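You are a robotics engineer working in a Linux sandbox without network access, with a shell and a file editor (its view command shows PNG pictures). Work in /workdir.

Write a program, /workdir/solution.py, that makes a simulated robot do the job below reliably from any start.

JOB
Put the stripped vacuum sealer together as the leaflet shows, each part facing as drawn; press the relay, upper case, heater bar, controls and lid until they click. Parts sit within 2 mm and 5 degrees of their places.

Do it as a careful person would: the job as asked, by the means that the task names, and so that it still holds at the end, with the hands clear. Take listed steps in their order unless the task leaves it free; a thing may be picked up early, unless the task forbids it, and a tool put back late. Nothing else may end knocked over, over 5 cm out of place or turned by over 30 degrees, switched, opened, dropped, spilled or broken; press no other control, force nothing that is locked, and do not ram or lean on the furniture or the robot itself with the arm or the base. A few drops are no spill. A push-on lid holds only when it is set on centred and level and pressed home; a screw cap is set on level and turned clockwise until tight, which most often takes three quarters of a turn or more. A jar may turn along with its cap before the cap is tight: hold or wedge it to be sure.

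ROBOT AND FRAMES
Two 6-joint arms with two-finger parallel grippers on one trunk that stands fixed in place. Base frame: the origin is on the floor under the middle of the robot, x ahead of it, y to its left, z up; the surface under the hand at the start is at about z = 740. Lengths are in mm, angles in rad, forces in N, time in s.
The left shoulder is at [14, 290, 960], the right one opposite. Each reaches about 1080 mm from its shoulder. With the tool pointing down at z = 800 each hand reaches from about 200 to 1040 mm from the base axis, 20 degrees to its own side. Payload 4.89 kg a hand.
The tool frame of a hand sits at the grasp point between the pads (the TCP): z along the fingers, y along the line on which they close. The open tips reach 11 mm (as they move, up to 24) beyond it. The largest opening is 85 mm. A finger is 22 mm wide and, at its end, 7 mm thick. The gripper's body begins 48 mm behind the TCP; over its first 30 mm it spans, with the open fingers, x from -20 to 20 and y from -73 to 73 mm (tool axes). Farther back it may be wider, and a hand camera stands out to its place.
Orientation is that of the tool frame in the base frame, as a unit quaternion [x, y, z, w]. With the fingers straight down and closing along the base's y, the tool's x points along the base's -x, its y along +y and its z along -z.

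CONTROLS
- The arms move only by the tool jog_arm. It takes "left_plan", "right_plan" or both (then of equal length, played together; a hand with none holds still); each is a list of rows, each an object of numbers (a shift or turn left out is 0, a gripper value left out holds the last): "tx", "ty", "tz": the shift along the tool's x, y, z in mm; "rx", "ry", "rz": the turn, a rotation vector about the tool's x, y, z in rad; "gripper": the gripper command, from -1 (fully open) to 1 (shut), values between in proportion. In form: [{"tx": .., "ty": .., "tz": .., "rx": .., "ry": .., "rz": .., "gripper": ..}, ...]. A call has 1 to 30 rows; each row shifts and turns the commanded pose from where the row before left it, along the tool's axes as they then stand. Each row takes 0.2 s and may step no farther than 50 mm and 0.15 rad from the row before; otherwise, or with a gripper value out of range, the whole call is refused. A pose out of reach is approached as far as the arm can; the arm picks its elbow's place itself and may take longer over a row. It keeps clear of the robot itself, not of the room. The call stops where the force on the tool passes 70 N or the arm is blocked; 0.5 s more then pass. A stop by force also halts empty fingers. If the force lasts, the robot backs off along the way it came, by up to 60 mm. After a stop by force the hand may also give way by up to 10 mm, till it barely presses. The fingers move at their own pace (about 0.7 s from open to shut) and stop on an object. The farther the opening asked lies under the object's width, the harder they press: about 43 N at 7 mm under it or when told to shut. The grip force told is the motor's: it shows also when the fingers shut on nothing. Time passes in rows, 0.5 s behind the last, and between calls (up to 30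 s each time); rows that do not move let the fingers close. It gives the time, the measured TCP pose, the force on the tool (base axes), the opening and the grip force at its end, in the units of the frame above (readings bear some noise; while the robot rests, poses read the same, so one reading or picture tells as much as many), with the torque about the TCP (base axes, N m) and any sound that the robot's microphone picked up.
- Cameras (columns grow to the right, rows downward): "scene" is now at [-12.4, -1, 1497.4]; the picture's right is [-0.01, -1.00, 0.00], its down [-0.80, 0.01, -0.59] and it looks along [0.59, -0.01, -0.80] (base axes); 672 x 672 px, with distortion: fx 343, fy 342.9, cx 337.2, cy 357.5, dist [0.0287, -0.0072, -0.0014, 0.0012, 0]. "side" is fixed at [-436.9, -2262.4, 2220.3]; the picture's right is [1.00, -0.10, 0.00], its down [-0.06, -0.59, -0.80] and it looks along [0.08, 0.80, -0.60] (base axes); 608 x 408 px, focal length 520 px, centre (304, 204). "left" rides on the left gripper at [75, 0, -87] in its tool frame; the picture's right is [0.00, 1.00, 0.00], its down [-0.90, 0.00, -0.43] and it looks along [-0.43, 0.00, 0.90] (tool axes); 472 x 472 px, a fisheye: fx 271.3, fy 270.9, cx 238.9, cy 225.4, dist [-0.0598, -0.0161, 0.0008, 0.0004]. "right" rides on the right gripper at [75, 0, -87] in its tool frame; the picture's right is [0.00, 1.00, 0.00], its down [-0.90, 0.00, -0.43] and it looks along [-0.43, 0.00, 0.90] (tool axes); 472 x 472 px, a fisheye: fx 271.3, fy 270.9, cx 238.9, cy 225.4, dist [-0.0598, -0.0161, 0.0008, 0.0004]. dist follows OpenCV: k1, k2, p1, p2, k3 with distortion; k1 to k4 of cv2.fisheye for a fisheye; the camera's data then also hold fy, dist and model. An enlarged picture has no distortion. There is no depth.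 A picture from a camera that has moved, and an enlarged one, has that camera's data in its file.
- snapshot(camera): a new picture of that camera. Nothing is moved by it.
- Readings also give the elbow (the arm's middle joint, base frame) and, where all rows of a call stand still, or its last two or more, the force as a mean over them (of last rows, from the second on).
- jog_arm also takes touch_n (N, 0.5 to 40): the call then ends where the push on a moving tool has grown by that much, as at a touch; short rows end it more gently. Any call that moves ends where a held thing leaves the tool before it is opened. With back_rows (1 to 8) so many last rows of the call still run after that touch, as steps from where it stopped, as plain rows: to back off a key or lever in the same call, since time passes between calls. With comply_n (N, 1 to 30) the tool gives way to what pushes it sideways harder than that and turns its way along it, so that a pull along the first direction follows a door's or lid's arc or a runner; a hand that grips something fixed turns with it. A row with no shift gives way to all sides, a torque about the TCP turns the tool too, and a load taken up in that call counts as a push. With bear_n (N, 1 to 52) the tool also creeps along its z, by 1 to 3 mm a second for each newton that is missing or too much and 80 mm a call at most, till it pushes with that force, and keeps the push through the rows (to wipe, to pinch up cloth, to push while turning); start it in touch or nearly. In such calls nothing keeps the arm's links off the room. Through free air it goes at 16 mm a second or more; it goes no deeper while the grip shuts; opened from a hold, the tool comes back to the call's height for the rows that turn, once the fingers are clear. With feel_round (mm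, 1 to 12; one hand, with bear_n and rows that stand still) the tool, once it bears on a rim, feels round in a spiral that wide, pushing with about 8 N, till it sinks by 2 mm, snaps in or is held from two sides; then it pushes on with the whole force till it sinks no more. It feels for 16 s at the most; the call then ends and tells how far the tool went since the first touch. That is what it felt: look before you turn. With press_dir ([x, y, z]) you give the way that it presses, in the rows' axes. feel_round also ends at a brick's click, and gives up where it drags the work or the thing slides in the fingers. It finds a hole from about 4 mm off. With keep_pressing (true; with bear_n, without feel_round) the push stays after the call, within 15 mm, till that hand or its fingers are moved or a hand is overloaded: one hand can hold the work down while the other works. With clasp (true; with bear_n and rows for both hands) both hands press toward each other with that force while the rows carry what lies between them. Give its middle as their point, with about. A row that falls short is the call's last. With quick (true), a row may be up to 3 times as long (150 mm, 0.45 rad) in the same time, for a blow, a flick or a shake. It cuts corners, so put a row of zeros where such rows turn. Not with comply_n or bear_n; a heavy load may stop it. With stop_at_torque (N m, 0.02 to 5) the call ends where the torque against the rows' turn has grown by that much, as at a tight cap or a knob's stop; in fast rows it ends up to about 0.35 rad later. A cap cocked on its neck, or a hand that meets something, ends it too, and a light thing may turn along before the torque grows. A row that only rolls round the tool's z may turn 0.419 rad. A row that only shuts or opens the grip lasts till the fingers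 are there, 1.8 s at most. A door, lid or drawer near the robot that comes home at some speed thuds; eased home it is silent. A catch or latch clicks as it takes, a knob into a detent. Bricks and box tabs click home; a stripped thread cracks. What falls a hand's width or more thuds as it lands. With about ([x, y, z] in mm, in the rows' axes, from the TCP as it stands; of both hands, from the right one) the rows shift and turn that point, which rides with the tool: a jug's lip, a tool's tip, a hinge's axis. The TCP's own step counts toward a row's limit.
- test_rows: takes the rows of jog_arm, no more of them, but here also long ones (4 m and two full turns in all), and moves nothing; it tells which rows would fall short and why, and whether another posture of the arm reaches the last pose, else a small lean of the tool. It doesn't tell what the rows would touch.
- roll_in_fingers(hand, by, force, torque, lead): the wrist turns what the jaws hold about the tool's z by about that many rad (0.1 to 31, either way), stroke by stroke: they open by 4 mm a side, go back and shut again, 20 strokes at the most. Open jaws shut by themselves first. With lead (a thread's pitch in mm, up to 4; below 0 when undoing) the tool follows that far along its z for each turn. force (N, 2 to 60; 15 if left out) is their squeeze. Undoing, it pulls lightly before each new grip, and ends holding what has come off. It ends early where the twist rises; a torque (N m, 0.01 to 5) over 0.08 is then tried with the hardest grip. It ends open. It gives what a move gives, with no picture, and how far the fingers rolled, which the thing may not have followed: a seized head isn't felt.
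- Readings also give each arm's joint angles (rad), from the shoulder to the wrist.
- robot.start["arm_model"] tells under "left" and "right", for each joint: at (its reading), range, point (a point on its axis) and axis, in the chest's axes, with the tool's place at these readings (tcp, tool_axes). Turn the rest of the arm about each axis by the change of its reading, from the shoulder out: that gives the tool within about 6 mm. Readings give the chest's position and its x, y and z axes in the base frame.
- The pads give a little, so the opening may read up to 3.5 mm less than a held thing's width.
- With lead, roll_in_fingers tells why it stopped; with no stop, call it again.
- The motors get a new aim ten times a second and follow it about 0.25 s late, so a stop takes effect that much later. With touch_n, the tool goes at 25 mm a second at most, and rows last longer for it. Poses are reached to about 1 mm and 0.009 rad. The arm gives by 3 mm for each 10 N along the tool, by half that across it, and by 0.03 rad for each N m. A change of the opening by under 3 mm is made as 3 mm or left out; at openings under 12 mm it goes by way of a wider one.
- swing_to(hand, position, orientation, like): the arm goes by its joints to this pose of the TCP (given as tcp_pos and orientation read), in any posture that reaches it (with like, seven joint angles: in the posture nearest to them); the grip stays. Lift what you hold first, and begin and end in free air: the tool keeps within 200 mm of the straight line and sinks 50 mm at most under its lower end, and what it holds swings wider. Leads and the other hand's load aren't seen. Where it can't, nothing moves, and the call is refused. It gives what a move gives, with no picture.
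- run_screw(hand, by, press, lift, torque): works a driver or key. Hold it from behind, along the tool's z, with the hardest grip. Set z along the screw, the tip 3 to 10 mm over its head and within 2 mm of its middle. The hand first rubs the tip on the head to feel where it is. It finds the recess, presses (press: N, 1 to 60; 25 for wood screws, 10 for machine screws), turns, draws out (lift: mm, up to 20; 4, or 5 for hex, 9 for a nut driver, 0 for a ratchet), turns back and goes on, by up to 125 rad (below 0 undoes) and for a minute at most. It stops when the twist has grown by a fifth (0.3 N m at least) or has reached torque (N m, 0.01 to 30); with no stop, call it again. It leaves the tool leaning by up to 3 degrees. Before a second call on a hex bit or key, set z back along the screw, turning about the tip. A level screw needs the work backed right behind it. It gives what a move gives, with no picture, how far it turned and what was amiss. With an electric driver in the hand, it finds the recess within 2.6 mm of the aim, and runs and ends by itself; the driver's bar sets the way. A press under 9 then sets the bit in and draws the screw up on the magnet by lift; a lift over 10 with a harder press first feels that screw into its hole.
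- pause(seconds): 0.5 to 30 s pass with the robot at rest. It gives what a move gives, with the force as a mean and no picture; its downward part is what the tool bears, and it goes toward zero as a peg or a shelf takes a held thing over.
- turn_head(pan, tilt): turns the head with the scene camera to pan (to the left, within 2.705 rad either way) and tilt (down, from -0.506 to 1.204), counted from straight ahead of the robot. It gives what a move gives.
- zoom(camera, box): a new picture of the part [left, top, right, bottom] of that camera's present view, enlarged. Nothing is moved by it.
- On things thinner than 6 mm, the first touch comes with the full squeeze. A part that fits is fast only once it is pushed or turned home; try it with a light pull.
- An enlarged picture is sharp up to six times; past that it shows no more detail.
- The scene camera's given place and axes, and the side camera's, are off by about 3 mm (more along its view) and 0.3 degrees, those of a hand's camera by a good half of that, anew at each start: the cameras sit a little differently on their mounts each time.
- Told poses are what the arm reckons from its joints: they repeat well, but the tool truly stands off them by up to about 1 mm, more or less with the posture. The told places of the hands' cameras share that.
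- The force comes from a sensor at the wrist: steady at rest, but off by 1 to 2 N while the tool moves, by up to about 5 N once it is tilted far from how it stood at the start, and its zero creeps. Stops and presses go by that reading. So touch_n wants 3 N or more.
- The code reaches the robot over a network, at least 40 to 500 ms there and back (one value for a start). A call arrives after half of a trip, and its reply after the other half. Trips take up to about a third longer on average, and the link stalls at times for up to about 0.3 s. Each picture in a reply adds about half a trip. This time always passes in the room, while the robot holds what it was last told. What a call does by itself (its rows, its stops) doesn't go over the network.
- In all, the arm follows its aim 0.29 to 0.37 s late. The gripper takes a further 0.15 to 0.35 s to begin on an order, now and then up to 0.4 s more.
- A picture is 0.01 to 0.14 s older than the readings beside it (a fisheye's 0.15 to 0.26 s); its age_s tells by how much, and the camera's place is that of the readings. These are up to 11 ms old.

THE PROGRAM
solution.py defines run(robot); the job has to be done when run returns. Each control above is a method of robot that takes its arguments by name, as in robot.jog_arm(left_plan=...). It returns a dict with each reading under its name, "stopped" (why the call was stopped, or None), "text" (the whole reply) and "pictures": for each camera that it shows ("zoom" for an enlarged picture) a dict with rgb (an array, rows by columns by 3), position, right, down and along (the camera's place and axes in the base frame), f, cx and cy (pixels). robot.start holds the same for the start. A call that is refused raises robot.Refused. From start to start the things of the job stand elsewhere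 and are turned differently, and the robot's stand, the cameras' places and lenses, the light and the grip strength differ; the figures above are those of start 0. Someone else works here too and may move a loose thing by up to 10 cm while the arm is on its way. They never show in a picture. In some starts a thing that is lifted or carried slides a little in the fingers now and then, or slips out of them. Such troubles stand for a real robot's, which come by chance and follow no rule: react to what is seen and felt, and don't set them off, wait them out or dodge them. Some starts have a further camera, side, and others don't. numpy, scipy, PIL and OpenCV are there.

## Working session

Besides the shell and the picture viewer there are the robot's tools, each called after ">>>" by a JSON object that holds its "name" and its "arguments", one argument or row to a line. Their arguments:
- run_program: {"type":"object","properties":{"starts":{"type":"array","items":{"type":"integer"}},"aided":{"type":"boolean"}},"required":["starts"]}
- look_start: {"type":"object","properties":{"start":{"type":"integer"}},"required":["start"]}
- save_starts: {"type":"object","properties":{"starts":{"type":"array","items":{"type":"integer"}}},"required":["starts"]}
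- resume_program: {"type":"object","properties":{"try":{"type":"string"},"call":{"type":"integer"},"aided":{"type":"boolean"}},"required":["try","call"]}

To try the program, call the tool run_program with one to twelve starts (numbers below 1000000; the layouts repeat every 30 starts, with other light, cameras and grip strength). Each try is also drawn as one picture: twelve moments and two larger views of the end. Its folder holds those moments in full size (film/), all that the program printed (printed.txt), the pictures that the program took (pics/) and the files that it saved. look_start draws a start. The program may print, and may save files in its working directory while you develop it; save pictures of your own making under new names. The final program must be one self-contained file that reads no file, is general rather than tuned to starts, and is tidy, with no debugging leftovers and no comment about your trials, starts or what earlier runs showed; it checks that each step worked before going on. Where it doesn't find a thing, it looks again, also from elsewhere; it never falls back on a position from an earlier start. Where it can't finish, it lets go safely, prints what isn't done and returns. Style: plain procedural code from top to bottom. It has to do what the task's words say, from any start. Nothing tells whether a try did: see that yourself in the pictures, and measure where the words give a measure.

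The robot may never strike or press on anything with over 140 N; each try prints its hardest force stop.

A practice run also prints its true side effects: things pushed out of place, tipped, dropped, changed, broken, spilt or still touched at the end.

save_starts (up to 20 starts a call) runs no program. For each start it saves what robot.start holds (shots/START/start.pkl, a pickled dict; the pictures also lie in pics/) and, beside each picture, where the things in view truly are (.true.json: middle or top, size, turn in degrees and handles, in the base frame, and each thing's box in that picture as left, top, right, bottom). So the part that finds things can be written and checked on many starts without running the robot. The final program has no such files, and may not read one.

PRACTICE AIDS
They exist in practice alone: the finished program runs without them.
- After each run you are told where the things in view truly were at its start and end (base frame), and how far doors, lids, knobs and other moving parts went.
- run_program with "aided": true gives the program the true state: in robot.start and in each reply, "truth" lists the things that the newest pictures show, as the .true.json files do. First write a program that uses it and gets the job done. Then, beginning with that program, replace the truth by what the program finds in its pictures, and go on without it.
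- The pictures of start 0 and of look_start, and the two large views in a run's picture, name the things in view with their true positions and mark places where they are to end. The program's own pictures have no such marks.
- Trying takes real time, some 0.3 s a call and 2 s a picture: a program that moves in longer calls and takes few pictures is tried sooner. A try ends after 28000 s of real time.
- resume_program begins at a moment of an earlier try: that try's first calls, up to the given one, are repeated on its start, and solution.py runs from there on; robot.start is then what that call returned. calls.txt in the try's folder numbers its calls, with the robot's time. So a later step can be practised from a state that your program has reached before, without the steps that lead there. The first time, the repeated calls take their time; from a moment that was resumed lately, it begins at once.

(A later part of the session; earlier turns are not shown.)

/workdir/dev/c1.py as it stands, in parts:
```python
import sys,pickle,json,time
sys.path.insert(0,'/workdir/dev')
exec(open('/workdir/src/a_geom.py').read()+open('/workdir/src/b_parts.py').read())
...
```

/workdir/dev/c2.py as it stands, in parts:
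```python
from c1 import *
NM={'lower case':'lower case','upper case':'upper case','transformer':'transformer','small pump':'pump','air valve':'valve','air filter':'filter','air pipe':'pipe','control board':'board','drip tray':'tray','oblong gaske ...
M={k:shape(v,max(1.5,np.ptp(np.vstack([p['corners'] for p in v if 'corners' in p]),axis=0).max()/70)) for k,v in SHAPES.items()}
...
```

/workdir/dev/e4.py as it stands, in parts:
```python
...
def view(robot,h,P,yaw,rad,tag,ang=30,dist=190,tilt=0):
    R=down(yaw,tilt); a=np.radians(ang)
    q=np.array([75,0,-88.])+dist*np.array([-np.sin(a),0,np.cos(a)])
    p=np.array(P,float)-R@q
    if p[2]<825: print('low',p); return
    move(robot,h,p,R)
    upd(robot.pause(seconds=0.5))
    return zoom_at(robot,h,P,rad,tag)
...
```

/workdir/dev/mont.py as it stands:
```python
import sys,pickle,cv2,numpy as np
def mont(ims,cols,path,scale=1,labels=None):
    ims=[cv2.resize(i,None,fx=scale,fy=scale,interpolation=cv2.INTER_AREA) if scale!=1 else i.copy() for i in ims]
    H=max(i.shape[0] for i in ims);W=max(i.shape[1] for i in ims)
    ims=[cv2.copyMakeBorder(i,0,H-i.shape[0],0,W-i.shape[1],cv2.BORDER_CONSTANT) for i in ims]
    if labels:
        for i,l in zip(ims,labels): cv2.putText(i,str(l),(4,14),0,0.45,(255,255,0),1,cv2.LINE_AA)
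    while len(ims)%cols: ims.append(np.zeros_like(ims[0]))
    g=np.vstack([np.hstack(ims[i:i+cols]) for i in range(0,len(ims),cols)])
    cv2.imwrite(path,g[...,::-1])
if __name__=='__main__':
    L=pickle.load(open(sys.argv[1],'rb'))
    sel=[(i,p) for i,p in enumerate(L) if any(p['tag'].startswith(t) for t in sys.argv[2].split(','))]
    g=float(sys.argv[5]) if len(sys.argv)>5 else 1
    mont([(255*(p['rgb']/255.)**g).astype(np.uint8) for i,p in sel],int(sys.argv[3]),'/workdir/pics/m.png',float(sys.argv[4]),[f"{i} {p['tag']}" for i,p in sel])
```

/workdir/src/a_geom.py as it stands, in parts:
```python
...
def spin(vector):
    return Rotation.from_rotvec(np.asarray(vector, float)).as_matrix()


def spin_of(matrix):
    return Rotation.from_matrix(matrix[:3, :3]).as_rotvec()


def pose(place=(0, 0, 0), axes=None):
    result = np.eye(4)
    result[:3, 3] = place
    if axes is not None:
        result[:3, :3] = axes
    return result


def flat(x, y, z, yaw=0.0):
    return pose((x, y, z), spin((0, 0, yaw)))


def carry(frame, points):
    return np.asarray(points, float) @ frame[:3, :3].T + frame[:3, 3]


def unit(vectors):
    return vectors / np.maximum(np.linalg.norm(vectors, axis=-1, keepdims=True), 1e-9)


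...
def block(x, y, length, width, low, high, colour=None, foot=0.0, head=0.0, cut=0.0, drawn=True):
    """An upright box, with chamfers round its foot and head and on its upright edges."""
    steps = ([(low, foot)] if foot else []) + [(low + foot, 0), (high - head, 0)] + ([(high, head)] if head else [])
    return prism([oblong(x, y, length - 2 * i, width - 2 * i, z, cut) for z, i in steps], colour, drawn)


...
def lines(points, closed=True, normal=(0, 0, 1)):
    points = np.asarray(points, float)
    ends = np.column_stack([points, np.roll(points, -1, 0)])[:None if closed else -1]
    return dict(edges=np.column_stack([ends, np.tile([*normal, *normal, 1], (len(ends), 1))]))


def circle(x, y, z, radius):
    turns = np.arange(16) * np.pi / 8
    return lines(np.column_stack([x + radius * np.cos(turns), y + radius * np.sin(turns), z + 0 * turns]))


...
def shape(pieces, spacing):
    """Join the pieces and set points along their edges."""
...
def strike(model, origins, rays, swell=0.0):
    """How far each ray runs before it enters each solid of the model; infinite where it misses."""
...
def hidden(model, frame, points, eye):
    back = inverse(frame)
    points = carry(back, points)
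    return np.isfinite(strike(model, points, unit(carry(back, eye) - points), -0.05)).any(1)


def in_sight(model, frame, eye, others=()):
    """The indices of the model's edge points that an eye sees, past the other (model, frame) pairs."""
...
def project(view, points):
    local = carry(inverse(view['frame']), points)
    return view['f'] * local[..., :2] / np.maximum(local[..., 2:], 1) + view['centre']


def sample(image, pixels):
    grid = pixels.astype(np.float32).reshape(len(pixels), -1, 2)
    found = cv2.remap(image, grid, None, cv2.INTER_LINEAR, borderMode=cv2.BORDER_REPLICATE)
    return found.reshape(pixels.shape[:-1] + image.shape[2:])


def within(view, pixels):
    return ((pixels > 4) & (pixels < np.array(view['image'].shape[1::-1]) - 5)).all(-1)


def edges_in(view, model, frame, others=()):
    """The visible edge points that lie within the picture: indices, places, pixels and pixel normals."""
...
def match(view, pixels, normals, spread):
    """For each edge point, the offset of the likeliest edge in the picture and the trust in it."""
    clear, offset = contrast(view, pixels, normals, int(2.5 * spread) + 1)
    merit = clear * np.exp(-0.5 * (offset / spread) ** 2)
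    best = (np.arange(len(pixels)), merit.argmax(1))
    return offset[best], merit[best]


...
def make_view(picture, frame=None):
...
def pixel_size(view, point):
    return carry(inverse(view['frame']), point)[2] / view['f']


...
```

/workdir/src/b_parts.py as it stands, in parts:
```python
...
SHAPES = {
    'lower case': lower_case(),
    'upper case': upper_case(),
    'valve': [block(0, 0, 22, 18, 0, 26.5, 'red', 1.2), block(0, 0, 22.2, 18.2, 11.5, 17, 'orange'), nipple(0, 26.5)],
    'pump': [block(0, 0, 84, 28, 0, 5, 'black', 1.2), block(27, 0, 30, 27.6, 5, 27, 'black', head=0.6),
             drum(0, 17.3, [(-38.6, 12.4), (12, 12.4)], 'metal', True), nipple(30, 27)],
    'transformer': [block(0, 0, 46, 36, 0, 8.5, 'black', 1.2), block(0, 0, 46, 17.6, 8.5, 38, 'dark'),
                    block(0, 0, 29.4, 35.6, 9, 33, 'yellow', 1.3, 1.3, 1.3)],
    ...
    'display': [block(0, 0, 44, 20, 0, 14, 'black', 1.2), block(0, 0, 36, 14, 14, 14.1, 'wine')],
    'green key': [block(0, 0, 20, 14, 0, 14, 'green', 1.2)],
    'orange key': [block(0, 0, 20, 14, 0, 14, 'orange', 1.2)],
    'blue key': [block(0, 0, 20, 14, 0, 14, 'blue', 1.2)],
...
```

```bash
cd /workdir && cat > src/c_find.py <<'E'


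# ---------------------------------------------------------------- searching pictures for parts
# A colour is log(red / green) and log(green / blue), their tolerance, and its range of log brightness beside the wood.

COLOURS = {
    'wood': (0.165, 0.295, 0.05, -1.0, 0.6), 'white': (0.01, 0.02, 0.05, -0.2, 1.2),
    'grey': (-0.02, -0.04, 0.05, -0.7, 0.4), 'metal': (0.01, 0.02, 0.05, -0.7, 0.6),
    'dark': (-0.03, -0.06, 0.06, -1.3, -0.3), 'black': (0.01, -0.01, 0.08, -3.0, -0.7),
    'cream': (0.07, 0.16, 0.045, -0.4, 0.8), 'brown': (0.39, 0.53, 0.1, -1.2, 0.0),
    'red': (0.95, 0.12, 0.25, -1.5, 0.2), 'wine': (0.4, 0.02, 0.18, -2.0, -0.5),
    'orange': (0.6, 0.88, 0.2, -1.2, 0.4), 'yellow': (0.2, 1.3, 0.28, -1.3, 0.4),
    'green': (-0.75, 0.52, 0.25, -1.5, 0.3), 'teal': (-0.65, 0.02, 0.17, -0.9, 0.5),
    'sky': (-0.27, -0.17, 0.09, -0.7, 0.6), 'blue': (-0.6, -0.65, 0.22, -1.2, 0.3),
    'purple': (0.3, -0.6, 0.18, -1.2, 0.4),
}
WAYS = 8
CHANNELS = {name: WAYS + n for n, name in enumerate(COLOURS)}
SCATTER = (np.arange(1, 321)[:, None] * np.array([0.8191725, 0.6710436, 0.5497005])) % 1 - 0.5


def tones(rgb):
    red, green, blue = np.log(np.moveaxis(rgb, -1, 0).astype(np.float32) + 4)
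    return np.stack([red - green, green - blue, (red + green + blue) / 3], -1)


def colour_cast(rgb):
    """The camera's tint, from a picture that shows mostly the table."""
    chroma = tones(cv2.blur(rgb, (3, 3)))[::3, ::3, :2].reshape(-1, 2)
    found = np.array(COLOURS['wood'][:2])
    for reach in (0.18, 0.12, 0.08):
        near = chroma[np.linalg.norm(chroma - found, axis=1) < reach]
        found = np.median(near, 0) if len(near) else found
    return found - COLOURS['wood'][:2]


def chart(view, cast, shrink):
    """A smaller copy of a view with maps of its edges, by direction, and of each colour."""
    shrink = max(shrink, 1)
    image, rgb = (cv2.resize(view[k].astype(np.float32), None, fx=1 / shrink, fy=1 / shrink,
                             interpolation=cv2.INTER_AREA) for k in ('image', 'rgb'))
    across, down = (cv2.Sobel(image, cv2.CV_32F, a, 1 - a) / 4 for a in (1, 0))
    whole = (across ** 2 + down ** 2).sum(-1) + 1e-6
    clear = whole / (whole + (2.5 * np.percentile(whole, 40) ** 0.5 + view['grain']) ** 2)
    maps = []
    for angle in np.arange(WAYS) * np.pi / WAYS:
        share = ((float(np.cos(angle)) * across + float(np.sin(angle)) * down) ** 2).sum(-1) / whole
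        maps.append(cv2.dilate(clear * share ** 3, np.ones((3, 3), np.uint8)))
    tone = tones(cv2.GaussianBlur(rgb, (0, 0), 0.6))
    light = None
    for first, second, tolerance, darkest, brightest in COLOURS.values():
        off = ((tone[..., 0] - first - cast[0]) ** 2 + (tone[..., 1] - second - cast[1]) ** 2) / tolerance ** 2
        if light is None:
            wood = (off < 2).astype(np.float32) + 1e-4
            light = tone[..., 2] - cv2.blur(wood * tone[..., 2], (151, 151)) / cv2.blur(wood, (151, 151))
        off += (light - np.clip(light, darkest, brightest)) ** 2 / 0.2 ** 2
        maps.append(1 / (1 + (off / 4) ** 2))
    return dict(frame=view['frame'], f=view['f'] / shrink, centre=(view['centre'] + 0.5) / shrink - 0.5,
                image=image, maps=np.pad(np.array(maps, np.float32), ((0, 0), (1, 1), (1, 1))))


def stencil(model, frame, eye, others=()):
    """What an eye should see of a model: its edge points, coloured points on it, and points just beside it."""
    seen = in_sight(model, frame, eye, others)
    seen = seen[np.linspace(0, len(seen) - 1, min(len(seen), 90)).astype(int)]
    local = carry(inverse(frame), eye)
    aims = model['middle'] + SCATTER * (model['size'] + 14 + 0.1 * model['size'][:2].min())
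    rays = unit(aims - local)
    reach = strike(model, local[None], rays)
    channels = np.array([CHANNELS.get(solid['colour'], 0) for solid in model['solids']])[reach.argmin(1)]
    on, beside = np.isfinite(reach.min(1)) & (channels > 0), np.isinf(strike(model, local[None], rays, 2.5).min(1))
    for other, place in others:
        free = ~hidden(other, place, carry(frame, aims), eye)
        on, beside = on & free, beside & free
    on, beside = np.flatnonzero(on)[:70], np.flatnonzero(beside)[:30]
    return dict(seen=seen, on=local + rays[on] * reach[on].min(1, keepdims=True), channels=channels[on],
                beside=aims[beside])


def likeness(sheet, model, frame, marks, shifts):
    """How like the model a chart looks at each shift of its pose: in edges, and in colours on it and round it."""
    seen, channels = marks['seen'], marks['channels']
    if not len(seen) or not len(channels):
        return np.zeros((2, len(shifts)))
    edge = carry(frame, model['points'][seen])
    along = project(sheet, edge + shifts.mean(0) + model['ways'][seen] @ frame[:3, :3].T) - project(
        sheet, edge + shifts.mean(0))
    ways = np.round(np.arctan2(along[:, 0], -along[:, 1]) * WAYS / np.pi).astype(int) % WAYS
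    points = np.vstack([edge, carry(frame, marks['on']), carry(frame, marks['beside'])])
    local = (carry(inverse(sheet['frame']), points).T[:, :, None].astype(np.float32)
             + (shifts @ sheet['frame'][:3, :3]).T[:, None].astype(np.float32))
    _, rows, columns = sheet['maps'].shape
    x, y = (np.clip(local[k] / local[2] * np.float32(sheet['f']) + np.float32(sheet['centre'][k] + 1.5), 0,
                    size - 1).astype(np.int32) for k, size in enumerate((columns, rows)))
    cells = np.split(y * columns + x, np.cumsum([len(seen), len(channels)]))
    maps = sheet['maps'].reshape(len(sheet['maps']), -1)
    counts = np.bincount(channels)
    edges = np.average(maps[ways[:, None], cells[0]], 0, model['weight'][seen])
    colours = np.average(maps[channels[:, None], cells[1]], 0, counts[channels] ** -0.3)
    apart = (maps[CHANNELS['wood']][cells[2]] + 1 - maps[counts.argmax()][cells[2]]).sum(0)
    return np.array([edges, colours * (0.2 + 0.4 * (apart + 1) / (len(cells[2]) + 0.5))])


def search(sheet, model, rest, places, step, others=()):
    """The likeliest poses of a model that rests as given, turned any way, with its middle over one of the places."""
    eye, found = sheet['frame'][:3, 3], []
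    span = 2 * np.pi / (model['symmetry'] if rest[2, 2] > 0.9 else 1)
    count = int(np.ceil(span * np.linalg.norm(model['size'][:2]) / 2 / min(1.3 * step, 8)))
    cells = (places[:, :2] - places[:, :2].min(0)) // 220 @ (1, 100)
    for cell in np.unique(cells):
        spots = places[cells == cell]
        middle = spots.mean(0)
        for n in range(count):
            frame = flat(*middle, span * n / count) @ rest
            if n % max(int(count * 0.4 / span), 1) == 0:
                marks = stencil(model, frame, eye, others)
            scores = likeness(sheet, model, frame, marks, spots - middle).prod(0)
            found += [(scores[k], pose(spots[k] - middle) @ frame) for k in np.argsort(-scores)[:2]]
    found.sort(key=lambda entry: -entry[0])
    kept = []
    for score, frame in found[:300]:
        if score > 0.5 * found[0][0] and not any(alike(model, frame, other, 2.5 * step) for _, other in kept):
            kept.append((score, frame))
    return kept


def twins(model):
    """The turns that leave a model looking as it did."""
    return [flat(0, 0, 0, 2 * np.pi * n / model['symmetry']) for n in range(model['symmetry'])]


def alike(model, frame, other, within_mm):
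    corners = model['middle'] + model['size'] * np.array([(1, 1, 1), (-1, -1, 1), (1, -1, -1)]) / 2
    return any(np.linalg.norm(carry(frame @ twin, corners) - carry(other, corners), axis=1).max() < within_mm
               for twin in twins(model))


def resting(model, turn=(0, 0, 0)):
    """The pose of a turned model that lies on the level z = 0 with its middle over the origin."""
    frame = pose(axes=spin(turn))
    return pose([*-carry(frame, model['middle'])[:2], -carry(frame, model['corners'])[:, 2].min()]) @ frame


def sightings(view, sheet, model, rests, places, step, others=(), most=6):
    """Search, fit the best finds and rate them: (rating, pose), the best first."""
    rough = sorted((find for rest in rests for find in search(sheet, model, rest, places, step, others)),
                   key=lambda entry: -entry[0])
    found = []
    for _, frame in rough[:most]:
        frame, merit = fit([view], model, frame, (5, 5, 0.5, 1e-4, 1e-4, 0.2), step * np.array(
            [0.6, 0.5, 0.35, 0.25, 0.15, 0.08, 0.05]), others)
        marks = stencil(model, frame, view['frame'][:3, 3], others)
        found.append((merit * likeness(sheet, model, frame, marks, np.zeros((1, 3)))[1, 0], frame))
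    return sorted(found, key=lambda entry: -entry[0])


def grid(low, high, step, z):
    x, y = np.meshgrid(np.arange(low[0], high[0] + step / 2, step), np.arange(low[1], high[1] + step / 2, step))
    return np.column_stack([x.ravel(), y.ravel(), np.full(x.size, z)])


def likely_places(sheet, model, places):
    """Those places that have enough of the model's colours about them."""
    width = np.sort(model['size'])[1]
    side = int(1.5 * width / pixel_size(sheet, places.mean(0))) | 1
    colours = sheet['maps'][[CHANNELS[c] for c in {solid['colour'] for solid in model['solids']} if c]].max(0)
    share = sample(cv2.blur(colours, (side, side)), project(sheet, places + model['middle'] * (0, 0, 1))[None] + 1)[0]
    return places[share > (0.4 if width > 100 else 0.15)]


def mosaic(tiles):
    """One picture out of enlarged pictures that a camera took from one place."""
    f = tiles[0]['f']
    corners = np.array([(np.array([[0.5], [len(t['rgb']) - 1]]) - (t['cx'], t['cy'])) * f / t['f'] for t in tiles])
    low, high = corners[:, 0].min(0), corners[:, 1].max(0)
    size = tuple(int(n) for n in high - low)
    canvas = np.zeros(size[::-1] + (3,), np.uint8)
    for tile in tiles:
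        scale = f / tile['f']
        warp = np.column_stack([np.eye(2) * scale, (0.5 - np.array([tile['cx'], tile['cy']])) * scale - low])
        cv2.warpAffine(tile['rgb'], warp, size, canvas, borderMode=cv2.BORDER_TRANSPARENT)
    return dict(tiles[0], rgb=canvas, cx=0.5 - low[0], cy=0.5 - low[1])
E
cat >> src/b_parts.py <<'E'
SYMMETRY = {'lower case': 1, 'upper case': 1, 'pump': 1, 'lid': 1, 'filter': 32, 'knob': 32}


def make_model(kind):
    length = np.ptp(np.vstack([p['corners'] for p in SHAPES[kind] if 'corners' in p])[:, 0])
    return dict(shape(SHAPES[kind], np.clip(length / 40, 1.2, 4)), symmetry=SYMMETRY.get(kind, 2))


MODELS = {kind: make_model(kind) for kind in SHAPES}
E
cat > dev/lib.py <<'E'
import sys,pickle,json,time,glob,os
os.environ['OMP_NUM_THREADS']=os.environ['OPENBLAS_NUM_THREADS']='1'
sys.path.insert(0,'/workdir/dev')
for _f in sorted(glob.glob('/workdir/src/*.py')): exec(compile(open(_f).read(),_f,'exec'))
from mont import mont
np.set_printoptions(precision=2,suppress=True,linewidth=200)
NM={'lower case':'lower case','upper case':'upper case','transformer':'transformer','small pump':'pump','air valve':'valve','air filter':'filter','air pipe':'pipe','control board':'board','drip tray':'tray','oblong gasket':'gasket','relay':'relay','heater bar':'heater','lid catch':'catch','green key top':'green key','orange key top':'orange key'}
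def true_pose(t):
    m=MODELS[NM[t['name']]];R=spin((0,0,np.radians(t['yaw'])))
    if t['tilt']>45: R=R@(spin((np.pi/2,0,0)) if t['name']=='relay' else spin((0,np.pi/2,0)))
    return pose((*t['centre'][:2],740))@resting(m,spin_of(R))
def draw(view,items,others=(),gam=0.7,s=1,im=None):
    if im is None:
        im=(255*(view['rgb']/255.)**gam).astype('u1')
        if s!=1: im=cv2.resize(im,None,fx=s,fy=s,interpolation=cv2.INTER_CUBIC)
    for model,frame in items:
        seen,pts,px,n=edges_in(view,model,frame,others)
        if len(px):
            o,m=match(view,px,n,1.5)
            for p,k in zip(px,m):
                cv2.circle(im,tuple(int(round(x)) for x in ((p+.5)*s-.5)*16),14,(0,255,0) if k>.4 else (255,0,0),-1,cv2.LINE_AA,4)
    return im
E
cat > dev/c3.py <<'E'
from lib import *
for s in map(int,sys.argv[1:]):
    L=pickle.load(open(f'runs/007_start{s}/log.pkl','rb'))
    t0=time.time()
    v=make_view(mosaic([p for p in L if p['tag']=='tile']))
    cast=colour_cast(v['rgb']);sh=chart(v,cast,2)
    T=json.load(open(f'shots/{s}/pics/000_scene.true.json'))['things']
    out=[];best=[]
    for k,m in MODELS.items():
        t1=time.time()
        step=float(np.clip(m['size'][:2].min()/9,4,8))
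        P=likely_places(sh,m,grid((230,-650),(1050,720),step,740))
        rests=[resting(m,{'relay':(np.pi/2,0,0),'catch':(0,np.pi/2,0)}.get(k,(0,0,0)))]
        f=sightings(v,sh,m,rests,P,step,most=10 if k=='catch' else 6)
        u=[]
        for r,F in f:
            if all(np.linalg.norm(carry(F,m['middle'])-carry(G,m['middle']))>12 for _,G in u): u.append((r,F))
        tr=[true_pose(t) for t in T if NM[t['name']]==k]
        n=2 if k=='catch' else 1
        best+=[(m,F) for r,F in u[:n]]
        e=['%.0f%s'%(min(np.linalg.norm(carry(F,m['middle'])-carry(G,m['middle'])) for G in tr),'' if k in('relay','catch') or any(alike(m,F,G,25) for G in tr) else '!!') for r,F in u[:n]] if tr else '-'
        out.append('%s %s e%s'%(k[:5],'/'.join('%.0f'%(100*r) for r,F in u[:n+1]),','.join(e))+(' %.0fs'%(time.time()-t1) if time.time()-t1>2 else ''))
    print(s,cast,'%.0fs'%(time.time()-t0),'; '.join(out),flush=True)
    cv2.imwrite(f'pics/s{s}.png',draw(v,best)[:,300:2200,::-1])
E
python3 dev/c3.py 0 1 2 3 4 > /tmp/a.txt 2>&1 & python3 dev/c3.py 5 6 7 8 9 > /tmp/b.txt 2>&1; wait; cat /tmp/a.txt /tmp/b.txt
```

```text
Traceback (most recent call last):
  File "/workdir/dev/c3.py", line 12, in <module>
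    P=likely_places(sh,m,grid((230,-650),(1050,720),step,740))
  File "/workdir/src/c_find.py", line 167, in likely_places
    share = sample(cv2.blur(colours, (side, side)), project(sheet, places + model['middle'] * (0, 0, 1))[None] + 1)[0]
            ~~~~~~^^^^^^^^^^^^^^^^^^^^^^^^^^^^^^^^^^^^^^^^^^^^^^^^^^^^^^^^^^^^^^^^^^^^^^^^^^^^^^^^^^^^^^^^^^^^^^^^^
  File "/workdir/src/a_geom.py", line 178, in sample
    found = cv2.remap(image, grid, None, cv2.INTER_LINEAR, borderMode=cv2.BORDER_REPLICATE)
cv2.error: OpenCV(4.12.0) /io/opencv/modules/imgproc/src/imgwarp.cpp:1713: error: (-215:Assertion failed) dst.cols < SHRT_MAX && dst.rows < SHRT_MAX && src.cols < SHRT_MAX && src.rows < SHRT_MAX in function 'remap'

Traceback (most recent call last):
  File "/workdir/dev/c3.py", line 12, in <module>
    P=likely_places(sh,m,grid((230,-650),(1050,720),step,740))
  File "/workdir/src/c_find.py", line 167, in likely_places
    share = sample(cv2.blur(colours, (side, side)), project(sheet, places + model['middle'] * (0, 0, 1))[None] + 1)[0]
            ~~~~~~^^^^^^^^^^^^^^^^^^^^^^^^^^^^^^^^^^^^^^^^^^^^^^^^^^^^^^^^^^^^^^^^^^^^^^^^^^^^^^^^^^^^^^^^^^^^^^^^^
  File "/workdir/src/a_geom.py", line 178, in sample
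    found = cv2.remap(image, grid, None, cv2.INTER_LINEAR, borderMode=cv2.BORDER_REPLICATE)
cv2.error: OpenCV(4.12.0) /io/opencv/modules/imgproc/src/imgwarp.cpp:1713: error: (-215:Assertion failed) dst.cols < SHRT_MAX && dst.rows < SHRT_MAX && src.cols < SHRT_MAX && src.rows < SHRT_MAX in function 'remap'
```

```bash
cd /workdir && python3 - <<'E'
s=open('src/c_find.py').read()
s=s.replace("""    share = sample(cv2.blur(colours, (side, side)), project(sheet, places + model['middle'] * (0, 0, 1))[None] + 1)[0]
""","""    share = look_up(cv2.blur(colours, (side, side)), project(sheet, places + model['middle'] * (0, 0, 1)) + 1)
""")
open('src/c_find.py','w').write(s)
s=open('src/a_geom.py').read()
s=s.replace("def within(view",'''def look_up(image, pixels):
    x, y = np.moveaxis(np.clip(np.round(pixels), 0, np.array(image.shape[1::-1]) - 1).astype(int), -1, 0)
    return image[y, x]


def within(view''')
open('src/a_geom.py','w').write(s)
E
python3 dev/c3.py 0 1 2 3 4 > /tmp/a.txt 2>&1 & python3 dev/c3.py 5 6 7 8 9 > /tmp/b.txt 2>&1; wait; cat /tmp/a.txt /tmp/b.txt
```

```text
0 [0.   0.01] 47s lower 52/22 e2 10s; upper 52/19 e3 10s; valve 72 e5; pump 43/21 e8 6s; trans 43 e5; pipe 72 e8; filte 43 e4; relay 74 e6; board 69 e6 2s; tray 64/46 e2; heate 45/33 e7 5s; gaske 51 e3 3s; knob 51/38 e-; catch 64/52/30 e6,7; displ 58/23 e-; green 69/29 e8; orang 85/36 e8; blue  58 e-; lid 59/49 e- 2s
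1 [-0.02  0.  ] 51s lower 65 e6 12s; upper 58/22 e6 12s; valve 74 e5; pump 43/22 e6 8s; trans 51 e5; pipe 78 e6; filte 66 e6; relay 78 e6; board 62 e7 2s; tray 53 e7; heate 77 e6 3s; gaske 70 e6 3s; knob 53/33 e-; catch 65/59/32 e6,6; displ 53/24 e-; green 78/39 e6; orang 72 e6; blue  68 e-; lid 55/29 e- 3s
2 [0.02 0.06] 48s lower 67 e4 9s; upper 36/23 e6 10s; valve 66 e3; pump 53/20 e4 7s; trans 44 e4 2s; pipe 80 e5; filte 49 e5; relay 75 e4; board 68/19 e3 3s; tray 87 e6; heate 65/64 e15 4s; gaske 60/38 e6 4s; knob 54/35 e-; catch 57/52/43 e5,3 2s; displ 63/23 e-; green 77 e4; orang 56/36 e3; blue  71/31 e-; lid 62/48 e- 3s
3 [0.02 0.01] 51s lower 64 e4 11s; upper 59/25 e6 10s; valve 64 e3; pump 35/24 e5 8s; trans 39 e5 2s; pipe 78 e6; filte 62 e5; relay 80 e4; board 67 e4 3s; tray 47 e7; heate 42/25 e9 3s; gaske 73 e4 3s; knob 35/32 e-; catch 68/61/32 e4,4 2s; displ 38/21 e-; green 75/25 e4; orang 32/30 e999!!; blue  74 e-; lid 49/39 e- 3s
4 [-0.01 -0.01] 52s lower 55 e8 12s; upper 56/23 e8 10s; valve 71 e10; pump 47/25 e11 8s; trans 47 e9 2s; pipe 75 e9; filte 59 e12; relay 80 e10; board 66/32 e13 3s; tray 62 e4; heate 81 e7 4s; gaske 75 e5 3s; knob 48/45 e-; catch 75/61/40 e10,10 2s; displ 66/21 e-; green 72/35 e13; orang 74/34 e12; blue  65 e-; lid 50/27 e- 3s
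5 [-0.03  0.  ] 51s lower 59 e5 11s; upper 63/22 e6 11s; valve 75 e2; pump 38/22 e1 8s; trans 45 e3; pipe 71 e2; filte 26/20 e3; relay 78 e3; board 61 e2 3s; tray 64/45 e5; heate 42/24 e3 4s; gaske 54 e5 3s; knob 54/33 e-; catch 56/55/34 e2,3 2s; displ 55/22 e-; green 61/40 e3; orang 73/34 e2; blue  59 e-; lid 59/48 e- 3s
6 [0.01 0.08] 49s lower 56/27 e3 12s; upper 60/21 e5 11s; valve 69 e8; pump 47/22 e6 7s; trans 44 e6; pipe 64 e5; filte 58 e7; relay 74 e6; board 63 e6 2s; tray 53 e2; heate 72/40 e7 3s; gaske 64 e3 3s; knob 36/33 e-; catch 63/52/41 e6,5 2s; displ 62/16 e-; green 62/27 e5; orang 75/25 e6; blue  56 e-; lid 58/47 e- 3s
7 [0.   0.07] 45s lower 69 e11 9s; upper 55/27 e12 8s; valve 70 e13; pump 47/19 e12 7s; trans 38 e15; pipe 77 e14; filte 46 e13; relay 80 e13; board 64/22 e15 2s; tray 51/24 e12; heate 69/38 e13 4s; gaske 58 e12 3s; knob 45/38 e-; catch 62/62/36 e13,12; displ 50/22 e-; green 75/40 e11; orang 79/35 e14; blue  65 e-; lid 53/42 e- 2s
8 [0.03 0.11] 46s lower 52 e5 10s; upper 50/23 e8 8s; valve 61 e4; pump 38/24 e5 6s; trans 44 e5 2s; pipe 75 e5; filte 64 e5; relay 73 e4; board 61 e5 2s; tray 64/39 e6; heate 47/24 e6 4s; gaske 65/37 e5 3s; knob 48/45 e-; catch 59/56/38 e5,5; displ 58/24 e-; green 57/34 e5; orang 73/41 e5; blue  59 e-; lid 48/45 e- 2s
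9 [-0.05  0.01] 46s lower 50 e13 10s; upper 35/22 e14 10s; valve 62 e8; pump 52 e17 6s; trans 35 e13 2s; pipe 77/35 e12; filte 66 e11; relay 63 e15; board 53/22 e13 2s; tray 45/26 e21; heate 82/53 e19 3s; gaske 64 e21 3s; knob 56/44 e-; catch 71/70/37 e17,16; displ 57/21 e-; green 70/25 e9; orang 86/38 e17; blue  65 e-; lid 42/33 e- 3s
```

```bash
cd /workdir && python3 -c "
import cv2,sys
sys.path.insert(0,'dev')
from mont import mont
mont([cv2.imread(f'pics/s{s}.png')[:800,:1750,::-1] for s in (2,3)],1,'pics/m.png',1)"
```

```text
(no output)
```

View /workdir/pics/m.png

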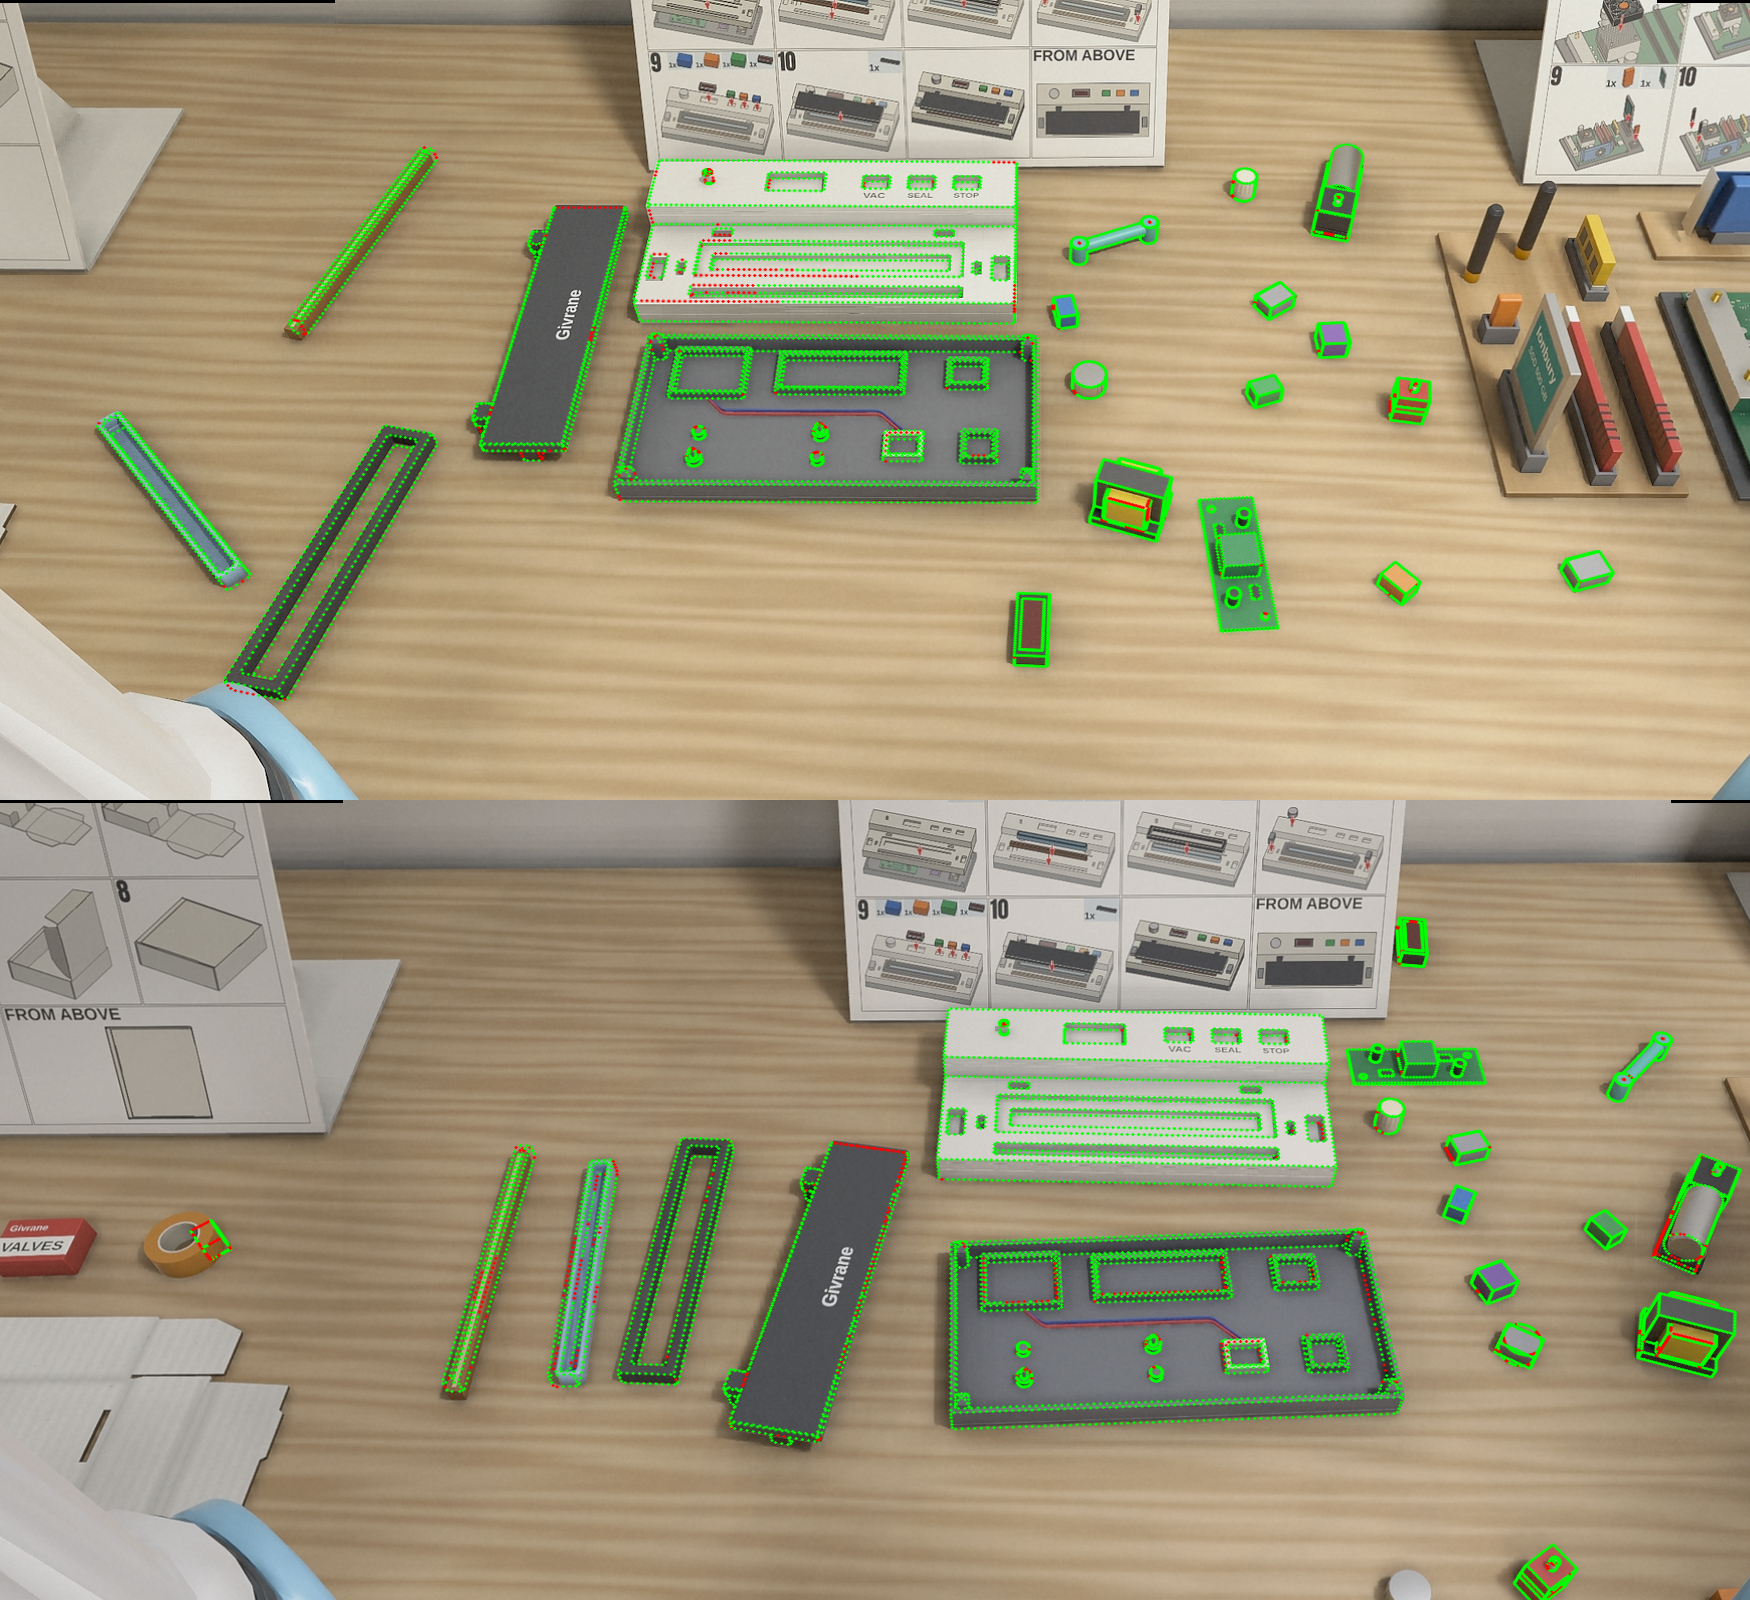

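```bash
cd /workdir && cat > src/d_hand.py <<'E'


# ---------------------------------------------------------------- the hand's own shape, in its tool frame

PAD_WIDTH, PAD_LENGTH, PAD_THICK = 22.0, 37.4, 6.7


def tip(opening):
    """How far the fingertips reach beyond the TCP."""
    return np.sqrt(57.5 ** 2 - (opening / 2 - 5.6) ** 2) - 33.2


def finger_blocks(opening):
    end = tip(opening)
    return [block(0, s * (opening / 2 + (inner + outer) / 2), width, outer - inner, end - back, end - front, drawn=False)
            for s in (-1, 1) for width, inner, outer, back, front in (
                (PAD_WIDTH, 0, PAD_THICK, PAD_LENGTH, 0), (15, PAD_THICK, 13.5, 38, 8), (27, 3, 34, 55, 38))]


def pads(opening):
    """The fingers, with those edges of the pads that the hand's camera sees."""
    x, end, root = PAD_WIDTH / 2, tip(opening), tip(opening) - PAD_LENGTH
    pieces = finger_blocks(opening)
    for s in (-1, 1):
        inner, layer, outer = s * (opening / 2 + np.array([0, 1.6, PAD_THICK]))
        pieces += [lines([(x, inner, root), (x, outer, root), (x, outer, end), (x, inner, end)], True, (1, 0, 0)),
                   lines([(x, layer, root), (x, layer, end)], False, (1, 0, 0)),
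                   lines([(x, inner, end), (-x, inner, end), (-x, inner, root)], False, (0, -s, 0))]
    return shape(pieces, 1.0)
E
cat > dev/c4.py <<'E'
from lib import *
ims=[]
for s in range(10):
    L=pickle.load(open(f'runs/007_start{s}/log.pkl','rb'))
    for h in ('left','right'):
        out=[]
        for p in [p for p in L if p['tag'].startswith('pads') and p['hand']==h]:
            v=make_view(p);T=pose(p['tcp'],p['R']);m=pads(p['width']);C=v['frame'][:3,:3]
            ray=unit(carry(T,m['middle'])-v['frame'][:3,3]);up=np.cross(ray,C[:,0])
            F,mer=max((fit([v],m,pose(a*C[:,0]+b*up)@T,[2.5]*3+[.003]*3,(1.2,.8,.6,.4,.25,.15,.1)) for a in(-3,0,3) for b in (-4,-2,0,2,4)),key=lambda r:r[1])
            D=inverse(T)@F;d=F[:3,3]-T[:3,3]
            out.append('%5.1f %5.1f %5.1f (%4.1f %4.1f %4.1f) %.2f'%(d@C[:,0],d@up,d@ray,*(1e3*spin_of(D)),mer))
            if s in(0,5) and h=='right': ims.append(draw(v,[(m,F)],gam=.6))
        print(s,h[0],' | '.join(out))
mont(ims,4,'pics/m.png',1)
E
time python3 dev/c4.py
```

```text
0 l  -0.1   3.0  -0.9 (-1.1 -0.1  0.1) 0.89 |  -0.1   2.9  -1.1 (-0.8 -0.8 -0.1) 0.86 |  -0.3   3.0  -0.9 (-0.5 -1.6 -0.0) 0.88 |  -0.3   2.8  -0.5 (-0.7  0.8 -1.0) 0.90
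0 r  -0.3   0.9   0.3 (-0.6 -1.1  0.1) 0.81 |  -0.3   0.8   0.2 (-0.4 -0.3  0.1) 0.86 |   0.0   0.8  -0.4 (-0.3 -0.3  0.9) 0.86 |  -0.0   0.8  -0.8 (-0.3 -3.5 -1.1) 0.83
1 l  -0.5   2.2   0.0 ( 0.2 -1.3 -0.2) 0.88 |  -0.5   2.4  -0.8 (-0.1 -4.3  0.5) 0.88 |  -0.1   2.5   0.4 ( 0.1 -1.0 -0.6) 0.88 |  -0.2   2.6  -0.4 ( 0.1 -1.6 -1.1) 0.86
1 r   0.8   4.0  -2.3 ( 1.1 -0.5 -1.0) 0.72 |   0.9   3.3  -2.4 (-1.4  0.0  2.9) 0.82 |   1.1   2.9  -1.4 (-2.0 -2.0  2.6) 0.81 |   1.1   2.8  -0.8 (-1.3 -3.1  2.9) 0.88
2 l   0.9  -0.1   0.1 ( 0.1 -3.3  0.9) 0.85 |   0.9  -0.1   0.2 ( 0.0 -3.8  0.9) 0.86 |   0.3  -0.2   0.4 ( 0.0 -0.2  0.7) 0.84 |   0.4  -0.1  -0.0 ( 0.0 -3.9  0.6) 0.83
2 r  -0.1  -1.1   1.0 ( 0.2 -2.0  0.1) 0.80 |  -0.1  -1.2   1.1 ( 1.0 -2.4  1.2) 0.85 |   0.3  -1.3   0.7 ( 0.7 -2.4  1.3) 0.84 |   0.2  -1.3   1.4 ( 0.6 -3.7  0.8) 0.87
3 l   1.2  -0.8  -1.0 ( 0.0 -1.1  0.8) 0.89 |   1.1  -1.2  -1.8 ( 1.1 -1.4  1.8) 0.66 |   1.1  -1.0  -1.3 (-0.4 -2.4  0.5) 0.84 |   1.0  -1.1  -0.7 ( 0.5 -2.2  2.3) 0.88
3 r   0.4   0.7  -1.3 (-0.7 -0.4  0.8) 0.77 |   0.4   0.6  -1.8 ( 0.4 -0.7  2.1) 0.85 |   0.7   1.1  -1.5 (-1.2 -2.0  1.2) 0.81 |   0.6   1.1  -2.9 (-0.7 -3.7  2.1) 0.76
4 l   1.1   1.4   0.8 ( 0.4 -1.7 -0.6) 0.86 |   1.0   1.7  -0.2 (-0.5 -1.7 -0.1) 0.86 |   0.6   1.4   0.5 ( 1.0 -2.4 -0.8) 0.86 |   0.6   1.2   1.0 ( 0.9 -0.0 -2.0) 0.87
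4 r   0.2   0.4  -2.7 (-1.4  0.7  1.3) 0.84 |   0.2   0.7  -3.8 ( 1.1 -1.9  0.7) 0.88 |   0.3   1.3  -3.5 (-0.1 -0.6  0.6) 0.86 |   0.3   1.2  -4.5 ( 0.4 -3.8  0.8) 0.83
5 l   0.6   2.4  -1.1 (-1.4 -0.7 -1.9) 0.91 |   0.6   2.3  -0.8 (-2.3 -1.2 -0.9) 0.91 |   0.4   2.6  -0.9 (-1.0 -1.0 -0.9) 0.91 |   0.3   2.5  -0.7 (-1.3 -0.2 -1.0) 0.91
5 r   2.2  -2.8   0.2 (-2.9 -0.4 -0.4) 0.75 |   2.1   0.7  -3.8 (-2.3 -0.7 -2.2) 0.84 |   2.4   0.4  -3.4 (-1.3 -2.4 -2.0) 0.82 |   2.3   0.1  -2.7 (-2.2 -2.7 -3.3) 0.87
6 l   1.0   0.9   2.5 (-2.4 -0.4  0.1) 0.85 |   0.9   0.4   2.7 (-2.8 -2.7 -2.2) 0.85 |   0.8   2.8   0.9 (-2.3  1.4 -0.5) 0.79 |   0.7   0.6   2.4 (-2.5 -3.1 -1.6) 0.82
6 r   2.0  -3.7   0.1 (-3.5  0.1  0.1) 0.74 |   1.9  -0.6  -3.3 (-3.1 -0.4 -1.9) 0.88 |   1.9  -0.8  -2.6 (-1.7  0.9 -0.8) 0.86 |   1.7  -3.3   0.3 (-1.7  1.2 -0.9) 0.73
7 l   1.2  -0.2  -1.9 ( 1.6 -3.3 -2.1) 0.87 |   1.2   0.4  -2.7 ( 1.8 -3.9 -1.2) 0.89 |   1.2  -0.3  -1.9 (-1.0 -2.4 -1.3) 0.81 |   1.2   0.5  -3.6 ( 0.4 -3.6 -1.7) 0.85
7 r   0.3   0.5   1.8 ( 1.6 -1.3  1.7) 0.82 |   0.2   1.3   0.0 ( 1.2 -0.8  1.8) 0.87 |   0.7   0.7   0.8 ( 2.1 -2.9  0.1) 0.86 |   0.7   0.5   1.7 ( 1.9 -1.1  0.8) 0.87
8 l   1.2  -0.9   1.1 (-3.0 -1.0 -0.8) 0.87 |   1.1  -0.5   0.9 (-2.9 -1.5 -1.6) 0.89 |   1.2  -0.8   0.9 (-3.3 -0.7  2.2) 0.89 |   1.1   1.5  -1.4 (-3.4 -1.3 -0.9) 0.84
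8 r  -0.7   0.1   1.4 (-5.6 -0.6  0.9) 0.81 |  -0.7  -0.1   2.2 (-5.9  1.8 -0.8) 0.85 |  -0.9   0.4   1.1 (-4.8  0.1  1.2) 0.88 |  -1.0   0.5   0.7 (-5.6 -1.2 -0.9) 0.86
9 l   0.4   1.0  -0.4 ( 2.1 -1.2 -0.7) 0.88 |   0.3   0.8  -0.8 ( 2.6 -1.2 -0.5) 0.83 |   0.7   0.7  -0.7 ( 2.8 -1.5  1.0) 0.86 |   0.7   0.6  -0.2 ( 3.2 -1.3 -0.4) 0.88
9 r   0.7   1.1  -1.2 (-2.2  0.9 -3.7) 0.82 |   0.7   1.7  -2.1 (-3.3 -0.3 -3.5) 0.84 |   1.0   1.1  -1.4 (-2.3 -0.3 -2.2) 0.82 |   1.0   1.0  -1.8 (-2.7 -0.9 -4.1) 0.84
real	0m22.103s
user	0m21.923s
sys	0m0.088s
```

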